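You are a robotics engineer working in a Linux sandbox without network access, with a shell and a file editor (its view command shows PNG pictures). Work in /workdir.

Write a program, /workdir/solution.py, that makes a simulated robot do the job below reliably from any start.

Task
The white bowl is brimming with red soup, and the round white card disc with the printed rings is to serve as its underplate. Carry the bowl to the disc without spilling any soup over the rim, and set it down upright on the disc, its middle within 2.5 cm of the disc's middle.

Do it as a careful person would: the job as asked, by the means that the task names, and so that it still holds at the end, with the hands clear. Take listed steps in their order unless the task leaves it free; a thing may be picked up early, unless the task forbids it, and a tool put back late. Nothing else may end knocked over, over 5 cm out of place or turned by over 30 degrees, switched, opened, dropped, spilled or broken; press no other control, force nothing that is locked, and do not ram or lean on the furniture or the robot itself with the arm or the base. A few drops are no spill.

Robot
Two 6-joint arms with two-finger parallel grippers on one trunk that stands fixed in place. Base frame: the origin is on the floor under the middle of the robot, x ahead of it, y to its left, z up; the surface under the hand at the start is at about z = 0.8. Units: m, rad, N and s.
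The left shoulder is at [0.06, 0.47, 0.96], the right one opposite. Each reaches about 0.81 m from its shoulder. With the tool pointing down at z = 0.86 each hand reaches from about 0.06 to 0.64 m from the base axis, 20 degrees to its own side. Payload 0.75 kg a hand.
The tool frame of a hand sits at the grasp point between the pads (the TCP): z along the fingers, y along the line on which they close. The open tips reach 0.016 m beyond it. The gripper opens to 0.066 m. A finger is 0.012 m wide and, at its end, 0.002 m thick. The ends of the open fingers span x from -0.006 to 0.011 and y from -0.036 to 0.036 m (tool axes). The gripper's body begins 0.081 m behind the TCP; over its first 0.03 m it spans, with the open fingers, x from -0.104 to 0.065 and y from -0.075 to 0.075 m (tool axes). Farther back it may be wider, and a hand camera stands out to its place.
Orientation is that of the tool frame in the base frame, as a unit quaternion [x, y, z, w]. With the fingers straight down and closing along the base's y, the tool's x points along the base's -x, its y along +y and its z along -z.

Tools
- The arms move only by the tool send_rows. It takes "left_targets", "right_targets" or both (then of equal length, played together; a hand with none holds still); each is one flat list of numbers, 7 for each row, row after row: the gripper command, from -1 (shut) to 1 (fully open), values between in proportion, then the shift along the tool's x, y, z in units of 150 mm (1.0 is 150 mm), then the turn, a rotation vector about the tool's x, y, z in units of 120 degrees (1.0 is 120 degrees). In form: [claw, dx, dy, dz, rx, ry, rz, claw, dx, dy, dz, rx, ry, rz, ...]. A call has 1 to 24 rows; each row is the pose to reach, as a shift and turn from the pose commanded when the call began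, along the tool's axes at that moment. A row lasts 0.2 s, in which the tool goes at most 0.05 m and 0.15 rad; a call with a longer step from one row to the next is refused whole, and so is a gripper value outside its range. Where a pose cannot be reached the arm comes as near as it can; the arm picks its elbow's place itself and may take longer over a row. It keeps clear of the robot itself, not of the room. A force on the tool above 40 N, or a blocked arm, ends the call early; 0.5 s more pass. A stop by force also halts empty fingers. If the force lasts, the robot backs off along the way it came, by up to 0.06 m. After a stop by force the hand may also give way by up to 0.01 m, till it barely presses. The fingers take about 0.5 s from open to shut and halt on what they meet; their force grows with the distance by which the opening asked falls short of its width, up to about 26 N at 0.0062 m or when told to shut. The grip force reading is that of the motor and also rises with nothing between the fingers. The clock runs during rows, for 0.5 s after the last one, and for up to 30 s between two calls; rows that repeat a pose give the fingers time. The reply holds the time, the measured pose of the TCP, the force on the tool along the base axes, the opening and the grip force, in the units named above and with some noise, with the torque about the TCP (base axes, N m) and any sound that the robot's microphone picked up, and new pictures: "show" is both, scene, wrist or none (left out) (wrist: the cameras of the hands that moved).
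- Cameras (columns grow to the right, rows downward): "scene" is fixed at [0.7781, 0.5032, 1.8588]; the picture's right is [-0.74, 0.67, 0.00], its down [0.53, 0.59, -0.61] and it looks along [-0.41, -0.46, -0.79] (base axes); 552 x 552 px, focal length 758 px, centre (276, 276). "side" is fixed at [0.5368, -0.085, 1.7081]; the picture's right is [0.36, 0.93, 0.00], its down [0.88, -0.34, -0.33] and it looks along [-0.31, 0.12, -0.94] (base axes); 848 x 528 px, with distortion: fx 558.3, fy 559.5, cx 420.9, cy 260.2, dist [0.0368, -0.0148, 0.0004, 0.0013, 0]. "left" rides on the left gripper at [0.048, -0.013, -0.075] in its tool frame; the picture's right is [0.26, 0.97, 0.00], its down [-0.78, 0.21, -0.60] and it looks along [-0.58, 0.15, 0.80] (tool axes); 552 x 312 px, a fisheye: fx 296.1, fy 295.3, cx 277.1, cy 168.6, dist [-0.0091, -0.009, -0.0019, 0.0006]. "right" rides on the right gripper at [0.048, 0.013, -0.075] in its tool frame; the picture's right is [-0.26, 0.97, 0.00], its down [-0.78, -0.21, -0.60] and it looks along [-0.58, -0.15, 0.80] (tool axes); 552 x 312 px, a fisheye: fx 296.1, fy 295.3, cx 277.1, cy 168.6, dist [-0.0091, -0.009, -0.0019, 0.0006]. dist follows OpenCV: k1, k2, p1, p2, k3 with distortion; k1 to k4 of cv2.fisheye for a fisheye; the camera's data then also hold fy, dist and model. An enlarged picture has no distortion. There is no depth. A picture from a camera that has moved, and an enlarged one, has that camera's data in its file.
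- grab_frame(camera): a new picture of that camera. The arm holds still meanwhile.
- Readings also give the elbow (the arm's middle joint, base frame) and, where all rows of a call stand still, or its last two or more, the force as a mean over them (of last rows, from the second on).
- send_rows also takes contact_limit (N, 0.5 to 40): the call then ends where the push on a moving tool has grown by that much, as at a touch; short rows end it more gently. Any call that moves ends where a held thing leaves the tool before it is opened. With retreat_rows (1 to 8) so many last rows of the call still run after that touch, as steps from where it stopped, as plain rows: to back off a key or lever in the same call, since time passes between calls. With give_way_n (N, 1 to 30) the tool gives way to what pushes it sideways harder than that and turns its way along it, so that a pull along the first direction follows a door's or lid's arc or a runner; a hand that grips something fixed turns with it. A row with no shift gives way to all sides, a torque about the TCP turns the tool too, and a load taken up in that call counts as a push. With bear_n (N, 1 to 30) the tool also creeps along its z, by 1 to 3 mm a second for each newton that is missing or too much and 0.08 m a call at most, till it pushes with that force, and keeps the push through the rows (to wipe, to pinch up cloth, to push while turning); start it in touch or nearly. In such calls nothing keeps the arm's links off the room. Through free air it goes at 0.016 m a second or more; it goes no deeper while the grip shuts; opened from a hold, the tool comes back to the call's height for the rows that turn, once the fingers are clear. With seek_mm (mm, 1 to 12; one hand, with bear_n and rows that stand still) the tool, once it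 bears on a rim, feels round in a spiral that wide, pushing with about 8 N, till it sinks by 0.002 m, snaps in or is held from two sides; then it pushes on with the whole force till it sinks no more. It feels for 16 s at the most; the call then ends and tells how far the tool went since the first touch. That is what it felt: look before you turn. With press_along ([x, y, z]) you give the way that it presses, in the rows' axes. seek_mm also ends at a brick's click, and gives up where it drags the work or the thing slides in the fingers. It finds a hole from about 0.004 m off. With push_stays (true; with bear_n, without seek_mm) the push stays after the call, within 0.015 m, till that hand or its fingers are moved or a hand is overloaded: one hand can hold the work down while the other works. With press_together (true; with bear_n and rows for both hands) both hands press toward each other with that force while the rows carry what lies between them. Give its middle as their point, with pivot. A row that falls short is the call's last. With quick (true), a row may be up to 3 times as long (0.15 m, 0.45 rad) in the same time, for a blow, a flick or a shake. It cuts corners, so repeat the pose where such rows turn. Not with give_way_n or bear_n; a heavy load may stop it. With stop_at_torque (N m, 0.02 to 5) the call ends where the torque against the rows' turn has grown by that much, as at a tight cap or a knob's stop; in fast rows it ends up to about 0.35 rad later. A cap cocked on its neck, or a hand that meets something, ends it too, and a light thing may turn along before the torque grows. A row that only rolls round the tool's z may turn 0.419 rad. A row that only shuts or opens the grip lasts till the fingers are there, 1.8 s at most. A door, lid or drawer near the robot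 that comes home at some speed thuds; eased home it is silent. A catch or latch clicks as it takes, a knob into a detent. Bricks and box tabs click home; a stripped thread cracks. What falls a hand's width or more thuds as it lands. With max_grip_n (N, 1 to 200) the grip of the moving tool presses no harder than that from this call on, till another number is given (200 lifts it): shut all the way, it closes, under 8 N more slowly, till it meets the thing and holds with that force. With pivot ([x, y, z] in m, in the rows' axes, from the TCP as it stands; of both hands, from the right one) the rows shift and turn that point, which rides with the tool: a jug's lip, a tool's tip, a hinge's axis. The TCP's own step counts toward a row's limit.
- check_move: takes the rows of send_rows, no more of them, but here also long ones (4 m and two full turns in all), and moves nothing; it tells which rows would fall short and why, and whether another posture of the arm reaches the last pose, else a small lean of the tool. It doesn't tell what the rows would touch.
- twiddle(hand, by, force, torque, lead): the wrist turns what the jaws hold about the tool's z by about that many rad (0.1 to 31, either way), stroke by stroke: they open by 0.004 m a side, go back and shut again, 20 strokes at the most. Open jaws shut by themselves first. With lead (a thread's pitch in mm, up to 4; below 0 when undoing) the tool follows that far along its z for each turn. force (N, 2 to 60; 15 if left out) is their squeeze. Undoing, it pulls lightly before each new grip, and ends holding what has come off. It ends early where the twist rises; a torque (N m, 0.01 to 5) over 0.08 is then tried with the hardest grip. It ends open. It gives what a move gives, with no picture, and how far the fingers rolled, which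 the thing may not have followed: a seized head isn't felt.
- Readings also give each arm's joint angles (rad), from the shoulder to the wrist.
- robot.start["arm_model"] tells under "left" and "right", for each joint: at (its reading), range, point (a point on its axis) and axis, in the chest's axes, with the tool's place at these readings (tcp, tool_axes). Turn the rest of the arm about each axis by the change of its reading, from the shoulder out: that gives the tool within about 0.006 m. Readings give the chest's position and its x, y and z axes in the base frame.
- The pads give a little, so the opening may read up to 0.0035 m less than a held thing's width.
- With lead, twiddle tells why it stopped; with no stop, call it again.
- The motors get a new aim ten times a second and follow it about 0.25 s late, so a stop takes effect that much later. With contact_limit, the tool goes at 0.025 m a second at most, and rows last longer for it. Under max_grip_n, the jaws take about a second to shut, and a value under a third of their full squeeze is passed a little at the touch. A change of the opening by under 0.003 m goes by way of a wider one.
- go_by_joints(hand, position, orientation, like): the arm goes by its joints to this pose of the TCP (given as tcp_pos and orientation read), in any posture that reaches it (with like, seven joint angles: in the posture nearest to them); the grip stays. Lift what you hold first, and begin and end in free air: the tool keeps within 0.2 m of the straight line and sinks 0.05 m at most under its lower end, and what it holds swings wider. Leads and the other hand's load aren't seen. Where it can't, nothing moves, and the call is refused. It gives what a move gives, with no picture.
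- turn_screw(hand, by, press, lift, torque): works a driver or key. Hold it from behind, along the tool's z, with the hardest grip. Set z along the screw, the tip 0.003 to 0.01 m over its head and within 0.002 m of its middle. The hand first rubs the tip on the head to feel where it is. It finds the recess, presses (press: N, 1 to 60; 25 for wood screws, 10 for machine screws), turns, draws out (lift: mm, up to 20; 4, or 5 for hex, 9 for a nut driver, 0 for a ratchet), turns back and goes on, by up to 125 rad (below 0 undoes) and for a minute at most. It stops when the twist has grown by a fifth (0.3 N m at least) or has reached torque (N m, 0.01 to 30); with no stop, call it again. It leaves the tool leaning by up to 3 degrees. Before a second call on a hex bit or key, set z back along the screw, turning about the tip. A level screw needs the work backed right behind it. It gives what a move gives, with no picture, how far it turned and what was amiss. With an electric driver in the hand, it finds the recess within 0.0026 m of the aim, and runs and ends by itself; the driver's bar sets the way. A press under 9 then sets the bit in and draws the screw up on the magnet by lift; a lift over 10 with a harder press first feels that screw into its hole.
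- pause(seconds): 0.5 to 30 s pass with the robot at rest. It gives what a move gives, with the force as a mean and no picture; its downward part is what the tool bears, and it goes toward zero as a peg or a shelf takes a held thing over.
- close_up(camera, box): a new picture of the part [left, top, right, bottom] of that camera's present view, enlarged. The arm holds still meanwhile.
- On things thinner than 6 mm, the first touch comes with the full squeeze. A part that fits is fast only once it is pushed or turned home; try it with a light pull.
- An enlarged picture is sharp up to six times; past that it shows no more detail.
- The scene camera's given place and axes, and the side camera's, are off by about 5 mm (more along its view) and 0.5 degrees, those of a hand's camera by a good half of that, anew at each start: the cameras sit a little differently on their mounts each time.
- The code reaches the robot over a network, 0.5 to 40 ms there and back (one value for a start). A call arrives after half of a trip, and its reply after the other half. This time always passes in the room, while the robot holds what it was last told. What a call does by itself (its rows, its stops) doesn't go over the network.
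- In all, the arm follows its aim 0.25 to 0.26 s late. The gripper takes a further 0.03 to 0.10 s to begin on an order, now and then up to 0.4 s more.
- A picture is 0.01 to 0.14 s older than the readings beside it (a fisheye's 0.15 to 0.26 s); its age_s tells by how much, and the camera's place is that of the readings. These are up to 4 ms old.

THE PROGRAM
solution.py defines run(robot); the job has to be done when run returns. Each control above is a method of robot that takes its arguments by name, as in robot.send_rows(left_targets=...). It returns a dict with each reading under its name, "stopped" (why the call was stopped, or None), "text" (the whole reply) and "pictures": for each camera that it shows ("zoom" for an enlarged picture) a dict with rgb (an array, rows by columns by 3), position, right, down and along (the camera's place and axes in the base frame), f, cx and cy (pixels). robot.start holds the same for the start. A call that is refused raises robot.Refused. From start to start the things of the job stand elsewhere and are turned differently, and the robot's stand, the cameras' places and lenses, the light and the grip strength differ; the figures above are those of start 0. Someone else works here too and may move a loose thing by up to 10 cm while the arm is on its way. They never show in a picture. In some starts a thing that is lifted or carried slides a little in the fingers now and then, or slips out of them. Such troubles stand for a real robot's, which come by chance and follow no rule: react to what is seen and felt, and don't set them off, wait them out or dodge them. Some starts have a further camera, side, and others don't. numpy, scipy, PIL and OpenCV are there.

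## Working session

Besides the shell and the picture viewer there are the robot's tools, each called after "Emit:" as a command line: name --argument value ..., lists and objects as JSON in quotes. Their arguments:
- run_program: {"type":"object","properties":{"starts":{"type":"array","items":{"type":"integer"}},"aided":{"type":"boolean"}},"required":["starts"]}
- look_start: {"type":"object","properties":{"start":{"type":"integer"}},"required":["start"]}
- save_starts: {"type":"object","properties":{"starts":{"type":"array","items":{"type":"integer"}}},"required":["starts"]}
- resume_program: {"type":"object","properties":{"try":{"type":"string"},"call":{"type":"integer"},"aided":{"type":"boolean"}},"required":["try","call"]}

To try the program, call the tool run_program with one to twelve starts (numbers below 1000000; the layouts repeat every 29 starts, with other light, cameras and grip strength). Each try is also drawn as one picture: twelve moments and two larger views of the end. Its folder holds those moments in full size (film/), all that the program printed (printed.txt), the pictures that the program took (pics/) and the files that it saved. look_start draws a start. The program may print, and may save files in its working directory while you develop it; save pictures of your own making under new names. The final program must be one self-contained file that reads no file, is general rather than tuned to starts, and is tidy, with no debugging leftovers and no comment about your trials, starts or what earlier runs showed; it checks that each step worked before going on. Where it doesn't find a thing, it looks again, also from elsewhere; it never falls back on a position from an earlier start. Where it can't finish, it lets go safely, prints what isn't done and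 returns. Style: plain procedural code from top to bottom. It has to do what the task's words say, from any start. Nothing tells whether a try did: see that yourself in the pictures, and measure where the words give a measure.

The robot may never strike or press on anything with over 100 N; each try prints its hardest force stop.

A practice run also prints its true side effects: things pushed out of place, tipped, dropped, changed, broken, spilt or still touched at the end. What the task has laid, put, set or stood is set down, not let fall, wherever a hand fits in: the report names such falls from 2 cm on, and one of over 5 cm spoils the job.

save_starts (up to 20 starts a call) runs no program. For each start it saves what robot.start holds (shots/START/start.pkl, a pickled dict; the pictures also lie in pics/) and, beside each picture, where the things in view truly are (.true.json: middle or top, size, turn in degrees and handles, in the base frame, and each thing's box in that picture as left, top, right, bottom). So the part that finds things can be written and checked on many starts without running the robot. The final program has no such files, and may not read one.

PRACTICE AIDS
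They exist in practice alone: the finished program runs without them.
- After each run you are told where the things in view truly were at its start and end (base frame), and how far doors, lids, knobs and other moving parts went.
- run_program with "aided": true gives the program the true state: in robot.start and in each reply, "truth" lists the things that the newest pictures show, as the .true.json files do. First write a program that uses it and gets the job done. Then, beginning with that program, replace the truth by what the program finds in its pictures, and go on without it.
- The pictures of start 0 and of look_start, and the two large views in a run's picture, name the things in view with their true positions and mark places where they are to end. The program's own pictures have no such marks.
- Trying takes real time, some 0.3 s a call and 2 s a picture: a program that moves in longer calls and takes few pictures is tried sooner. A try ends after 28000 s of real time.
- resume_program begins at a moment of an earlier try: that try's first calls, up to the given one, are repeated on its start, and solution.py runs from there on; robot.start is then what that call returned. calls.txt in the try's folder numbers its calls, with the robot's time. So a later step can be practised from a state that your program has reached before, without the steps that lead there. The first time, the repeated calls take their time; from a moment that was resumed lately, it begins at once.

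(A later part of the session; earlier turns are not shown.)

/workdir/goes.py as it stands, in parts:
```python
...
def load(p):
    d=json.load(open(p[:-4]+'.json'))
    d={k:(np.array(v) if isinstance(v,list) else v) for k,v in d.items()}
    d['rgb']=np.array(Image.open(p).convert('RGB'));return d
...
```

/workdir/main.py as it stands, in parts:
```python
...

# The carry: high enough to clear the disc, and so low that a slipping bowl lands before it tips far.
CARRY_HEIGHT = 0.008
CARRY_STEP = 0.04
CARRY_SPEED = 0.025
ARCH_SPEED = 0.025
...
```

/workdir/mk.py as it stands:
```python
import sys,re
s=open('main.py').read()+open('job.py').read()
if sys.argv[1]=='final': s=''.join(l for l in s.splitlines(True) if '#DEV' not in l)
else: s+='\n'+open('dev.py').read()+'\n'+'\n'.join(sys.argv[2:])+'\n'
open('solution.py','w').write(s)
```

Emit:
run_program --starts '[153,74,127,155,67,70,77,145]' --aided true

```text
start 153: the program ran to its end; ended at 199 s after 169 calls; force stops 0; side effects: none; picture: runs/051_start153/film.png
truly, at the start (base frame, m): bead bowl middle [0.449, -0.158, 0.826], turned -83.0 degrees; braiding disc middle [0.504, 0.073, 0.801], turned 33.0 degrees; gift box lid middle [0.545, 0.405, 0.824], turned -86.0 degrees; gift box middle [0.545, 0.405, 0.815], turned -86.0 degrees; crimp tube packet middle [0.703, 0.082, 0.804], turned -90.0 degrees; crimp bead packet middle [0.695, 0.004, 0.802], turned -90.0 degrees; dip dish middle [0.655, 0.35, 0.815], turned -90.0 degrees; head pin bag middle [0.731, 0.155, 0.803], turned -90.0 degrees; drop earring middle [0.72, 0.029, 0.806], turned -90.0 degrees; tweezers middle [0.712, 0.207, 0.803], turned -90.0 degrees; tweezer leg middle [0.723, 0.209, 0.803], turned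 to -0.0 degrees (shut 0.0, open 8.0)
truly, at the end (base frame, m): bead bowl middle [0.501, 0.067, 0.827], turned -67.0 degrees; braiding disc middle [0.506, 0.071, 0.801], turned 33.0 degrees; spray bottle middle [0.305, 0.675, 0.935], turned 180.0 degrees; chasing hammer middle [0.273, -0.647, 0.812], turned 88.0 degrees; order card middle [0.385, -0.585, 0.8], turned -87.0 degrees; gift box lid middle [0.545, 0.405, 0.824], turned -86.0 degrees; rubber stamp middle [0.54, -0.53, 0.839], turned -10.0 degrees; gift box middle [0.545, 0.405, 0.815], turned -86.0 degrees; steel bench block middle [0.545, -0.42, 0.81], turned -85.0 degrees; sponge middle [0.415, 0.675, 0.816]; silver bangle middle [0.545, 0.58, 0.804], turned -90.0 degrees; copper blank middle [0.615, -0.425, 0.801], turned -90.0 degrees; resin pendant middle [0.613, 0.523, 0.803], turned -30.0 degrees; copper wire reel middle [0.64, 0.435, 0.81], turned -90.0 degrees; silver ring middle [0.615, 0.58, 0.803], turned -90.0 degrees; dip dish middle [0.655, 0.35, 0.815], turned -90.0 degrees
truly, parts that move: tweezer leg turns from 0 (shut) to 8 (open) degrees: -0 at the start, -0 to -0 on the way, -0 at the end; eye pin bag zip turns from 0 (shut) to 80 (open) degrees: -0 at the start, -0 to -0 on the way, -0 at the end; green bag zip turns from 0 (shut) to 80 (open) degrees: -0 at the start, -0 to -0 on the way, -0 at the end; dark bracelet last link turns from 0 (shut) to 100 (open) degrees: -0 at the start, -0 to -0 on the way, -0 at the end; earring hook turns from 0 (shut) to 80 (open) degrees: 0 at the start, 0 to 0 on the way, 0 at the end
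The bowl stands on the disc, about 7 mm from its middle.

start 74: the program ran to its end; ended at 100 s after 83 calls; force stops 0; side effects: none; picture: runs/051_start74/film.png
truly, at the start (base frame, m): bead bowl middle [0.487, -0.023, 0.826], turned -26.0 degrees; braiding disc middle [0.542, 0.008, 0.801], turned -177.0 degrees; steel bench block middle [0.595, -0.52, 0.81], turned -85.0 degrees; crimp bead packet middle [0.745, -0.096, 0.802], turned -90.0 degrees; eye pin bag middle [0.768, -0.158, 0.801], turned -90.0 degrees
truly, at the end (base frame, m): bead bowl middle [0.531, 0.002, 0.827], turned -25.0 degrees; braiding disc middle [0.536, 0.004, 0.801], turned -179.0 degrees; spray bottle trigger middle [0.392, 0.575, 1.025], turned to -0.0 degrees (shut 0.0, open 20.0); spray bottle middle [0.355, 0.575, 0.935], turned -180.0 degrees; sponge middle [0.465, 0.575, 0.816]; measuring jug middle [0.385, 0.72, 0.872], turned 110.0 degrees; chasing hammer middle [0.323, -0.747, 0.812], turned 88.0 degrees; gift box lid middle [0.595, 0.305, 0.824], turned -86.0 degrees; silver bangle middle [0.595, 0.48, 0.804], turned -90.0 degrees; steel bench block middle [0.595, -0.52, 0.81], turned -85.0 degrees; gift box middle [0.595, 0.305, 0.815], turned -86.0 degrees; order card middle [0.435, -0.685, 0.8], turned -87.0 degrees; rubber stamp middle [0.59, -0.63, 0.839], turned -10.0 degrees; resin pendant middle [0.663, 0.423, 0.803], turned -30.0 degrees
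truly, parts that move: spray bottle trigger turns from 0 (shut) to 20 (open) degrees: -0 at the start, -0 to -0 on the way, -0 at the end; tweezer leg turns from 0 (shut) to 8 (open) degrees: -0 at the start, -0 to -0 on the way, -0 at the end; head pin bag zip turns from 0 (shut) to 80 (open) degrees: -0 at the start, -0 to -0 on the way, -0 at the end; dark bracelet last link turns from 0 (shut) to 100 (open) degrees: -0 at the start, -0 to -0 on the way, -0 at the end
The bowl stands on the disc, about 7 mm from its middle.

start 127: the program ran to its end; ended at 237 s after 199 calls; force stops 0; side effects: none; picture: runs/051_start127/film.png
truly, at the start (base frame, m): bead bowl middle [0.369, -0.291, 0.826], turned -9.0 degrees; braiding disc middle [0.465, 0.094, 0.801], turned -115.0 degrees; gift box lid middle [0.545, 0.305, 0.824], turned -86.0 degrees; gift box middle [0.545, 0.305, 0.815], turned -86.0 degrees; steel bench block middle [0.545, -0.52, 0.81], turned -85.0 degrees; crimp tube packet middle [0.703, -0.018, 0.804], turned -90.0 degrees; dip dish middle [0.655, 0.25, 0.815], turned -90.0 degrees; head pin middle [0.713, 0.062, 0.803], turned -90.0 degrees; head pin middle [0.715, 0.057, 0.803], turned -90.0 degrees; crimp bead packet middle [0.695, -0.096, 0.802], turned -90.0 degrees; tweezers middle [0.712, 0.107, 0.803], turned -90.0 degrees; head pin bag middle [0.731, 0.055, 0.803], turned -90.0 degrees; eye pin bag middle [0.717, -0.158, 0.801], turned -90.0 degrees; tweezer leg middle [0.723, 0.109, 0.803], turned to -0.0 degrees (shut 0.0, open 8.0); drop earring middle [0.72, -0.071, 0.806], turned -90.0 degrees
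truly, at the end (base frame, m): bead bowl middle [0.466, 0.086, 0.827], turned 26.0 degrees; braiding disc middle [0.467, 0.092, 0.801], turned -115.0 degrees; spray bottle middle [0.305, 0.575, 0.935], turned 180.0 degrees; gift box lid middle [0.545, 0.305, 0.824], turned -86.0 degrees; measuring jug middle [0.335, 0.72, 0.872], turned 110.0 degrees; steel bench block middle [0.545, -0.52, 0.81], turned -85.0 degrees; gift box middle [0.545, 0.305, 0.815], turned -86.0 degrees; chasing hammer middle [0.273, -0.747, 0.812], turned 88.0 degrees; order card middle [0.385, -0.685, 0.8], turned -87.0 degrees; resin pendant middle [0.613, 0.423, 0.803], turned -30.0 degrees; silver ring middle [0.615, 0.48, 0.803], turned -90.0 degrees; copper blank middle [0.615, -0.525, 0.801], turned -90.0 degrees; copper wire reel middle [0.64, 0.335, 0.81], turned -90.0 degrees
truly, parts that move: tweezer leg turns from 0 (shut) to 8 (open) degrees: -0 at the start, -0 to -0 on the way, -0 at the end; eye pin bag zip turns from 0 (shut) to 80 (open) degrees: -0 at the start, -0 to -0 on the way, -0 at the end; dark bracelet last link turns from 0 (shut) to 100 (open) degrees: -0 at the start, -0 to -0 on the way, -0 at the end; earring hook turns from 0 (shut) to 80 (open) degrees: 0 at the start, 0 to 0 on the way, 0 at the end; head pin bag zip turns from 0 (shut) to 80 (open) degrees: -0 at the start, -0 to -0 on the way, -0 at the end; amber bracelet first link turns from 0 (shut) to 100 (open) degrees: -0 at the start, -0 to -0 on the way, -0 at the end
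The bowl stands on the disc, about 7 mm from its middle.

start 155: the program ran to its end; ended at 206 s after 175 calls; force stops 0; side effects: none; picture: runs/051_start155/film.png
truly, at the start (base frame, m): bead bowl middle [0.424, -0.229, 0.826], turned 161.0 degrees; braiding disc middle [0.555, -0.004, 0.801], turned 37.0 degrees; gift box lid middle [0.545, 0.305, 0.824], turned -86.0 degrees; gift box middle [0.545, 0.305, 0.815], turned -86.0 degrees; crimp tube packet middle [0.703, -0.018, 0.804], turned -90.0 degrees; head pin middle [0.712, 0.052, 0.802], turned -90.0 degrees; head pin middle [0.713, 0.062, 0.803], turned -90.0 degrees; head pin middle [0.715, 0.054, 0.803], turned -90.0 degrees; head pin middle [0.715, 0.057, 0.803], turned -90.0 degrees; dip dish middle [0.655, 0.25, 0.815], turned -90.0 degrees; crimp bead packet middle [0.695, -0.096, 0.802], turned -90.0 degrees; head pin bag middle [0.731, 0.055, 0.803], turned -90.0 degrees; tweezers middle [0.712, 0.107, 0.803], turned -90.0 degrees; tweezer leg middle [0.723, 0.109, 0.803], turned to -0.0 degrees (shut 0.0, open 8.0); drop earring middle [0.72, -0.071, 0.806], turned -90.0 degrees; eye pin middle [0.693, -0.155, 0.801], turned -87.0 degrees
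truly, at the end (base frame, m): bead bowl middle [0.557, -0.007, 0.827], turned -169.0 degrees; braiding disc middle [0.555, -0.004, 0.801], turned 37.0 degrees; spray bottle middle [0.305, 0.575, 0.935], turned 180.0 degrees; sponge middle [0.415, 0.575, 0.816]; gift box lid middle [0.545, 0.305, 0.824], turned -86.0 degrees; measuring jug middle [0.335, 0.72, 0.872], turned 110.0 degrees; silver bangle middle [0.545, 0.48, 0.804], turned -90.0 degrees; steel bench block middle [0.545, -0.52, 0.81], turned -85.0 degrees; gift box middle [0.545, 0.305, 0.815], turned -86.0 degrees; chasing hammer middle [0.273, -0.747, 0.812], turned 88.0 degrees; order card middle [0.385, -0.685, 0.8], turned -87.0 degrees; rubber stamp middle [0.54, -0.63, 0.839], turned -10.0 degrees; resin pendant middle [0.613, 0.423, 0.803], turned -30.0 degrees; silver ring middle [0.615, 0.48, 0.803], turned -90.0 degrees; copper blank middle [0.615, -0.525, 0.801], turned -90.0 degrees; copper wire reel middle [0.64, 0.335, 0.81], turned -90.0 degrees
truly, parts that move: tweezer leg turns from 0 (shut) to 8 (open) degrees: -0 at the start, -0 to -0 on the way, -0 at the end; eye pin bag zip turns from 0 (shut) to 80 (open) degrees: -0 at the start, -0 to -0 on the way, -0 at the end; dark bracelet last link turns from 0 (shut) to 100 (open) degrees: -0 at the start, -0 to -0 on the way, -0 at the end; earring hook turns from 0 (shut) to 80 (open) degrees: 0 at the start, 0 to 0 on the way, 0 at the end
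The bowl stands on the disc, about 4 mm from its middle.

start 67: the program ran to its end; ended at 118 s after 97 calls; force stops 0; side effects: none; picture: runs/051_start67/film.png
truly, at the start (base frame, m): bead bowl middle [0.344, 0.009, 0.826], turned 161.0 degrees; braiding disc middle [0.545, 0.172, 0.801], turned -134.0 degrees; gift box lid middle [0.545, 0.355, 0.824], turned -86.0 degrees; spray bottle trigger middle [0.342, 0.625, 1.025], turned to -0.0 degrees (shut 0.0, open 20.0); gift box middle [0.545, 0.355, 0.815], turned -86.0 degrees; spray bottle middle [0.305, 0.625, 0.935], turned 180.0 degrees; dip dish middle [0.655, 0.3, 0.815], turned -90.0 degrees; copper wire reel middle [0.64, 0.385, 0.81], turned -90.0 degrees
truly, at the end (base frame, m): bead bowl middle [0.545, 0.17, 0.827], turned -177.0 degrees; braiding disc middle [0.547, 0.17, 0.801], turned -134.0 degrees; spray bottle trigger middle [0.342, 0.625, 1.025], turned to -0.0 degrees (shut 0.0, open 20.0); spray bottle middle [0.305, 0.625, 0.935], turned 180.0 degrees; gift box lid middle [0.545, 0.355, 0.824], turned -86.0 degrees; sponge middle [0.415, 0.625, 0.816]; chasing hammer middle [0.273, -0.697, 0.812], turned 88.0 degrees; steel bench block middle [0.545, -0.47, 0.81], turned -85.0 degrees; gift box middle [0.545, 0.355, 0.815], turned -86.0 degrees; order card middle [0.385, -0.635, 0.8], turned -87.0 degrees; rubber stamp middle [0.54, -0.58, 0.839], turned -10.0 degrees; silver bangle middle [0.545, 0.53, 0.804], turned -90.0 degrees; resin pendant middle [0.613, 0.473, 0.803], turned -30.0 degrees; measuring jug middle [0.335, 0.77, 0.872], turned 110.0 degrees; copper blank middle [0.615, -0.475, 0.801], turned -90.0 degrees; copper wire reel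 middle [0.64, 0.385, 0.81], turned -90.0 degrees
truly, parts that move: spray bottle trigger turns from 0 (shut) to 20 (open) degrees: -0 at the start, -0 to -0 on the way, -0 at the end; tweezer leg turns from 0 (shut) to 8 (open) degrees: -0 at the start, -0 to -0 on the way, -0 at the end; dark bracelet last link turns from 0 (shut) to 100 (open) degrees: -0 at the start, -0 to -0 on the way, -0 at the end; head pin bag zip turns from 0 (shut) to 80 (open) degrees: -0 at the start, -0 to -0 on the way, -0 at the end; amber bracelet second link turns from 0 (shut) to 100 (open) degrees: -0 at the start, -0 to -0 on the way, -0 at the end; amber bracelet first link turns from 0 (shut) to 100 (open) degrees: -0 at the start, -0 to -0 on the way, -0 at the end
The bowl stands on the disc, about 1 mm from its middle.

start 70: the program ran to its end; ended at 115 s after 96 calls; force stops 0; side effects: none; picture: runs/051_start70/film.png
truly, at the start (base frame, m): bead bowl middle [0.38, 0.018, 0.826], turned -172.0 degrees; braiding disc middle [0.59, 0.157, 0.801], turned 36.0 degrees; gift box lid middle [0.545, 0.355, 0.824], turned -86.0 degrees; gift box middle [0.545, 0.355, 0.815], turned -86.0 degrees; spray bottle trigger middle [0.342, 0.625, 1.025], turned to -0.0 degrees (shut 0.0, open 20.0); spray bottle middle [0.305, 0.625, 0.935], turned 180.0 degrees; dip dish middle [0.655, 0.3, 0.815], turned -90.0 degrees; copper wire reel middle [0.64, 0.385, 0.81], turned -90.0 degrees
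truly, at the end (base frame, m): bead bowl middle [0.586, 0.152, 0.827], turned -146.0 degrees; braiding disc middle [0.592, 0.155, 0.801], turned 36.0 degrees; spray bottle trigger middle [0.342, 0.625, 1.025], turned to -0.0 degrees (shut 0.0, open 20.0); spray bottle middle [0.305, 0.625, 0.935], turned 180.0 degrees; gift box lid middle [0.545, 0.355, 0.824], turned -86.0 degrees; sponge middle [0.415, 0.625, 0.816]; chasing hammer middle [0.273, -0.697, 0.812], turned 88.0 degrees; steel bench block middle [0.545, -0.47, 0.81], turned -85.0 degrees; order card middle [0.385, -0.635, 0.8], turned -87.0 degrees; gift box middle [0.545, 0.355, 0.815], turned -86.0 degrees; rubber stamp middle [0.54, -0.58, 0.839], turned -10.0 degrees; silver bangle middle [0.545, 0.53, 0.804], turned -90.0 degrees; measuring jug middle [0.335, 0.77, 0.872], turned 110.0 degrees; resin pendant middle [0.613, 0.473, 0.803], turned -30.0 degrees; copper blank middle [0.615, -0.475, 0.801], turned -90.0 degrees; silver ring middle [0.615, 0.53, 0.803], turned -90.0 degrees
truly, parts that move: spray bottle trigger turns from 0 (shut) to 20 (open) degrees: -0 at the start, -0 to -0 on the way, -0 at the end; tweezer leg turns from 0 (shut) to 8 (open) degrees: -0 at the start, -0 to -0 on the way, -0 at the end; head pin bag zip turns from 0 (shut) to 80 (open) degrees: -0 at the start, -0 to -0 on the way, -0 at the end; earring hook turns from 0 (shut) to 80 (open) degrees: 0 at the start, 0 to 0 on the way, 0 at the end; amber bracelet first link turns from 0 (shut) to 100 (open) degrees: -0 at the start, -0 to -0 on the way, -0 at the end; amber bracelet second link turns from 0 (shut) to 100 (open) degrees: -0 at the start, -0 to -0 on the way, -0 at the end
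The bowl stands on the disc, about 5 mm from its middle.

start 77: the program ran to its end; ended at 196 s after 162 calls; force stops 0; side effects: none; picture: runs/051_start77/film.png
truly, at the start (base frame, m): bead bowl middle [0.322, -0.203, 0.826], turned -87.0 degrees; braiding disc middle [0.502, 0.033, 0.801], turned -71.0 degrees; gift box lid middle [0.545, 0.305, 0.824], turned -86.0 degrees; gift box middle [0.545, 0.305, 0.815], turned -86.0 degrees; dip dish middle [0.655, 0.25, 0.815], turned -90.0 degrees; copper wire reel middle [0.64, 0.335, 0.81], turned -90.0 degrees; tweezers middle [0.712, 0.107, 0.803], turned -90.0 degrees; crimp tube packet middle [0.703, -0.018, 0.804], turned -90.0 degrees; tweezer leg middle [0.723, 0.109, 0.803], turned to -0.0 degrees (shut 0.0, open 8.0); crimp bead packet middle [0.695, -0.096, 0.802], turned -90.0 degrees; head pin bag middle [0.731, 0.055, 0.803], turned -90.0 degrees; steel bench block middle [0.545, -0.52, 0.81], turned -85.0 degrees; eye pin bag middle [0.718, -0.158, 0.801], turned -90.0 degrees
truly, at the end (base frame, m): bead bowl middle [0.503, 0.035, 0.827], turned -66.0 degrees; braiding disc middle [0.503, 0.032, 0.801], turned -71.0 degrees; sponge middle [0.415, 0.575, 0.816]; gift box lid middle [0.545, 0.305, 0.824], turned -86.0 degrees; silver bangle middle [0.545, 0.48, 0.804], turned -90.0 degrees; steel bench block middle [0.545, -0.52, 0.81], turned -85.0 degrees; gift box middle [0.545, 0.305, 0.815], turned -86.0 degrees; chasing hammer middle [0.273, -0.747, 0.812], turned 88.0 degrees; order card middle [0.385, -0.685, 0.8], turned -87.0 degrees; rubber stamp middle [0.54, -0.63, 0.839], turned -10.0 degrees; resin pendant middle [0.613, 0.423, 0.803],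 turned -30.0 degrees; silver ring middle [0.615, 0.48, 0.803], turned -90.0 degrees; copper blank middle [0.615, -0.525, 0.801], turned -90.0 degrees; copper wire reel middle [0.64, 0.335, 0.81], turned -90.0 degrees
truly, parts that move: tweezer leg turns from 0 (shut) to 8 (open) degrees: -0 at the start, -0 to -0 on the way, -0 at the end; eye pin bag zip turns from 0 (shut) to 80 (open) degrees: -0 at the start, -0 to -0 on the way, -0 at the end; earring hook turns from 0 (shut) to 80 (open) degrees: 0 at the start, 0 to 0 on the way, 0 at the end; dark bracelet last link turns from 0 (shut) to 100 (open) degrees: -0 at the start, -0 to -0 on the way, -0 at the end; head pin bag zip turns from 0 (shut) to 80 (open) degrees: -0 at the start, -0 to -0 on the way, -0 at the end
The bowl stands on the disc, about 3 mm from its middle.

start 145: the program ran to its end; ended at 128 s after 105 calls; force stops 0; side effects: none; picture: runs/051_start145/film.png
truly, at the start (base frame, m): bead bowl middle [0.27, -0.028, 0.826], turned 170.0 degrees; braiding disc middle [0.518, 0.04, 0.801], turned 155.0 degrees; gift box lid middle [0.545, 0.355, 0.824], turned -86.0 degrees; gift box middle [0.545, 0.355, 0.815], turned -86.0 degrees; dip dish middle [0.655, 0.3, 0.815], turned -90.0 degrees
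truly, at the end (base frame, m): bead bowl middle [0.515, 0.038, 0.827], turned -167.0 degrees; braiding disc middle [0.519, 0.039, 0.801], turned 155.0 degrees; spray bottle trigger middle [0.342, 0.625, 1.025], turned to -0.0 degrees (shut 0.0, open 20.0); spray bottle middle [0.305, 0.625, 0.935], turned -180.0 degrees; gift box lid middle [0.545, 0.355, 0.824], turned -86.0 degrees; sponge middle [0.415, 0.625, 0.816]; chasing hammer middle [0.273, -0.697, 0.812], turned 88.0 degrees; steel bench block middle [0.545, -0.47, 0.81], turned -85.0 degrees; gift box middle [0.545, 0.355, 0.815], turned -86.0 degrees; order card middle [0.385, -0.635, 0.8], turned -87.0 degrees; rubber stamp middle [0.54, -0.58, 0.839], turned -10.0 degrees; silver bangle middle [0.545, 0.53, 0.804], turned -90.0 degrees; measuring jug middle [0.335, 0.77, 0.872], turned 110.0 degrees; resin pendant middle [0.613, 0.473, 0.803], turned -30.0 degrees; copper blank middle [0.615, -0.475, 0.801], turned -90.0 degrees; copper wire reel middle [0.64, 0.385, 0.81], turned -90.0 degrees
truly, parts that move: spray bottle trigger turns from 0 (shut) to 20 (open) degrees: -0 at the start, -0 to -0 on the way, -0 at the end; tweezer leg turns from 0 (shut) to 8 (open) degrees: -0 at the start, -0 to -0 on the way, -0 at the end; head pin bag zip turns from 0 (shut) to 80 (open) degrees: -0 at the start, -0 to -0 on the way, -0 at the end; dark bracelet last link turns from 0 (shut) to 100 (open) degrees: -0 at the start, -0 to -0 on the way, -0 at the end
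The bowl stands on the disc, about 5 mm from its middle.
```

```bash
cd /workdir && cp final_e.py solution.py && cat > ls2.py <<'EOF'
import sys,glob,pickle,numpy as np
for d in sorted(sum([glob.glob('runs/%s*'%a) for a in sys.argv[1:]],[])):
    f=open(d+'/log.pkl','rb');o=[];prev=None
    while True:
        try: tag,r,b,h,t=pickle.load(f)
        except EOFError: break
        if tag=='held': o.append('| '+h['side'][0]);prev=None
        if tag in('lift','carry','lower') and t:
            s='%s%.0f'%({'lift':'^','carry':'','lower':'v'}[tag],t['centre'][2]*1e3-826)
            if prev is not None:
                e=(h['seat']-prev[0])*1e3;a=np.degrees(np.linalg.norm(h['seat_normal']-prev[1]))
                if e[2]>2.2 or a>2.2: s+='!%.0f/%.0fdeg'%(e[2],a)
            o.append(s);prev=(h['seat'],h['seat_normal'])
    print(d[5:],*o)
EOF
python3 ls2.py 050_ 051_
```

```text
050_start145 | l ^0 ^1 ^5 ^7 8 8 11 7 9 7!3/2deg 9 v4 v2 v1 v1 v1
050_start153 | r ^0 ^0!6/0deg ^0 ^1 ^4 ^7 ^10 11 1!9/2deg v0 v0 v0 | r ^1 ^3 ^5 ^8 10 0!15/3deg v0 v0 | l ^0 ^0 ^1 ^3 ^5 6 8 9 8 v4 v1 v1 v1
050_start220 | r ^0 ^2 ^6 5 8 9 v4 v0 v0 v0 | l ^0 ^1 ^3 ^5 ^6 ^7 4 8 7 2 ^4 13 5 5 v1 v1 v1
050_start65 | l ^0 ^0 ^1 ^2 ^3 ^6 ^5 9 8 9 7 7 6 v5 v2 v1 v1 v1
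050_start67 | l ^0 ^1 ^1 ^3 ^7 11 10 10 8 8 9 7 v4 v3 v1 v1 v1
050_start70 | l ^0 ^1 ^3 ^4 ^7 6 6 1!5/0deg ^6 6 8 7 7 v3 v1 v1 v1
050_start74 | l ^1 ^1 ^3!5/1deg ^5 ^2!9/2deg | l ^0 ^1 ^1 ^5 ^7 ^8 1!9/0deg v1 v1 | r ^1 ^1 ^1 ^1 ^3 13 4 v2 v1 v1 v1 v1
050_start75 | r ^1 ^3 ^6 4 6 9 v2 v0 v0 v0 | l ^1 ^2 ^4 ^7 4 8 6 5 7 10 4 ^13 v12 v2 v1 v1
050_start77 | r ^0 ^3 ^6 7 6 8 4!4/5deg ^3 ^8 7 8 v1 v0 v0 v0 | l ^0 ^0 ^1 ^3 ^4 8 3 7 7 v3 v1 v1 v1
050_start82 | l ^0 ^3 ^4 ^7 10 8 7 2 ^8 7 v2 v1 v1
051_start127 | r ^0 ^2 ^6 5 7 3!2/0deg 6 7 6 6 5 v1 v0 v0 | l ^1 ^2!2/1deg ^6 ^5 ^5 ^6 ^8 ^10 12 14 13 13 13 v8 v8 v3 v1 v1 v1
051_start145 | l ^0 ^2 ^3 ^4 ^10 8 8 9 10 8 10 10 v7 v2 v1 v1
051_start153 | r ^0 ^1 ^4!3/2deg ^6 ^7 8 8!-0/2deg 9 10 v5 v0 v0 v0 | l ^0 ^0 ^1 ^2 ^4 ^7 9 10 10 8 v6 v3 v1 v1
051_start155 | r ^0 ^1 ^4 ^10 3!7/1deg ^7 v1 v0 v0 v0 | r ^1 ^3 ^7 10 10 10 10 9 13 8 9 v2!3/1deg v2 v1
051_start67 | l ^1 ^2 ^6 ^10 10 10 5 6 9 8 7 v4 v1 v1 v1
051_start70 | l ^0 ^0 ^2 ^3 ^7 8 7 7 7 6 8 7 v2 v1 v1
051_start74 | l ^1 ^1 ^3 ^4 ^6 ^5 ^7 5 9 v1 v1 v1
051_start77 | r ^0 ^3 ^7 8 5 7 9 6 v0 v0 v0 | l ^0 ^0 ^1 ^3 ^3 ^8 6 7 6 8!2/4deg v1!3/1deg v1 v1
```

```bash
cd /workdir && python3 - <<'EOF'
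s=open('main.py').read()
s=s.replace('''# The carry: high enough to clear the disc, and so low that a slipping bowl lands before it tips far.
''','''# The carry: high enough to clear the disc, and so low and slow that a slipping bowl
# lands before it tips far and is not stopped with a jolt.
''')
s=s.replace('CARRY_SPEED = 0.025','CARRY_SPEED = 0.011')
open('main.py','w').write(s)
EOF
python3 mk.py final && cp solution.py final_f.py && diff final_e.py final_f.py; python3 -m pyflakes solution.py 2>&1 | head; grep -n "DEV\|say(\|report(" solution.py
```

```text
49c49,50
< # The carry: high enough to clear the disc, and so low that a slipping bowl lands before it tips far.
---
> # The carry: high enough to clear the disc, and so low and slow that a slipping bowl
> # lands before it tips far and is not stopped with a jolt.
51a53,54
> CARRY_SPEED = 0.011
> ARCH_SPEED = 0.025
57a61
> MOST_GUESSES = 3          # so often may one camera shift a half-hidden disc
359c363,370
< def follow_disc(picture, rim, last, clear_view):
---
> def pale_ground(picture, rim, disc):
>     """Where the table looks pale though neither disc nor bowl is there, as wood does in a glare."""
>     _, pale, shown, points = plan_view(picture, DISC_TOP)
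>     ground = shown & (pale > 0.3) & (np.linalg.norm(points - disc, axis=2) > 0.05)
>     return ground if rim is None else ground & ~behind_bowl(picture, points, rim)
> 
> 
> def follow_disc(picture, sight, clear_view):
363c374
<     shown &= ~behind_bowl(picture, points, rim)
---
>     shown &= ~behind_bowl(picture, points, sight["bowl"]) & ~(sight["pale ground"] & (pale > 0.5))
365c376
<     distance = np.linalg.norm(points - last, axis=2).ravel()
---
>     distance = np.linalg.norm(points - sight["disc"], axis=2).ravel()
466a478,481
> def covers_disc(sight):
>     return sight["bowl"] is not None and sight["disc"] is not None and apart(sight["bowl"], sight["disc"]) < 0.11
> 
> 
472c487,488
<         sight = sights.setdefault(camera, {"bowl": None, "disc": None, "shift": np.zeros(3)})
---
>         sight = sights.setdefault(camera, {"bowl": None, "disc": None, "shift": np.zeros(3),
>                                            "pale ground": False, "guesses": 0})
483,485c499,502
<         elif sight["bowl"] is not None and sight["disc"] is not None and apart(sight["bowl"], sight["disc"]) < 0.11:
<             clear = in_clear_view(hands, picture["position"], sight["disc"])
<             disc = follow_disc(picture, sight["bowl"], sight["disc"], clear)
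---
>             sight["pale ground"] |= pale_ground(picture, rim, disc)
>         elif covers_disc(sight) and sight["guesses"] < MOST_GUESSES:
>             disc = follow_disc(picture, sight, in_clear_view(hands, picture["position"], sight["disc"]))
>             sight["guesses"] += disc is not None
669c686
<     glide(hand, position, rotation, 0.025)
---
>     travel(hand, angles, ARCH_SPEED if strains(hand, angles) else CARRY_SPEED)
python3.13: No module named pyflakes
```

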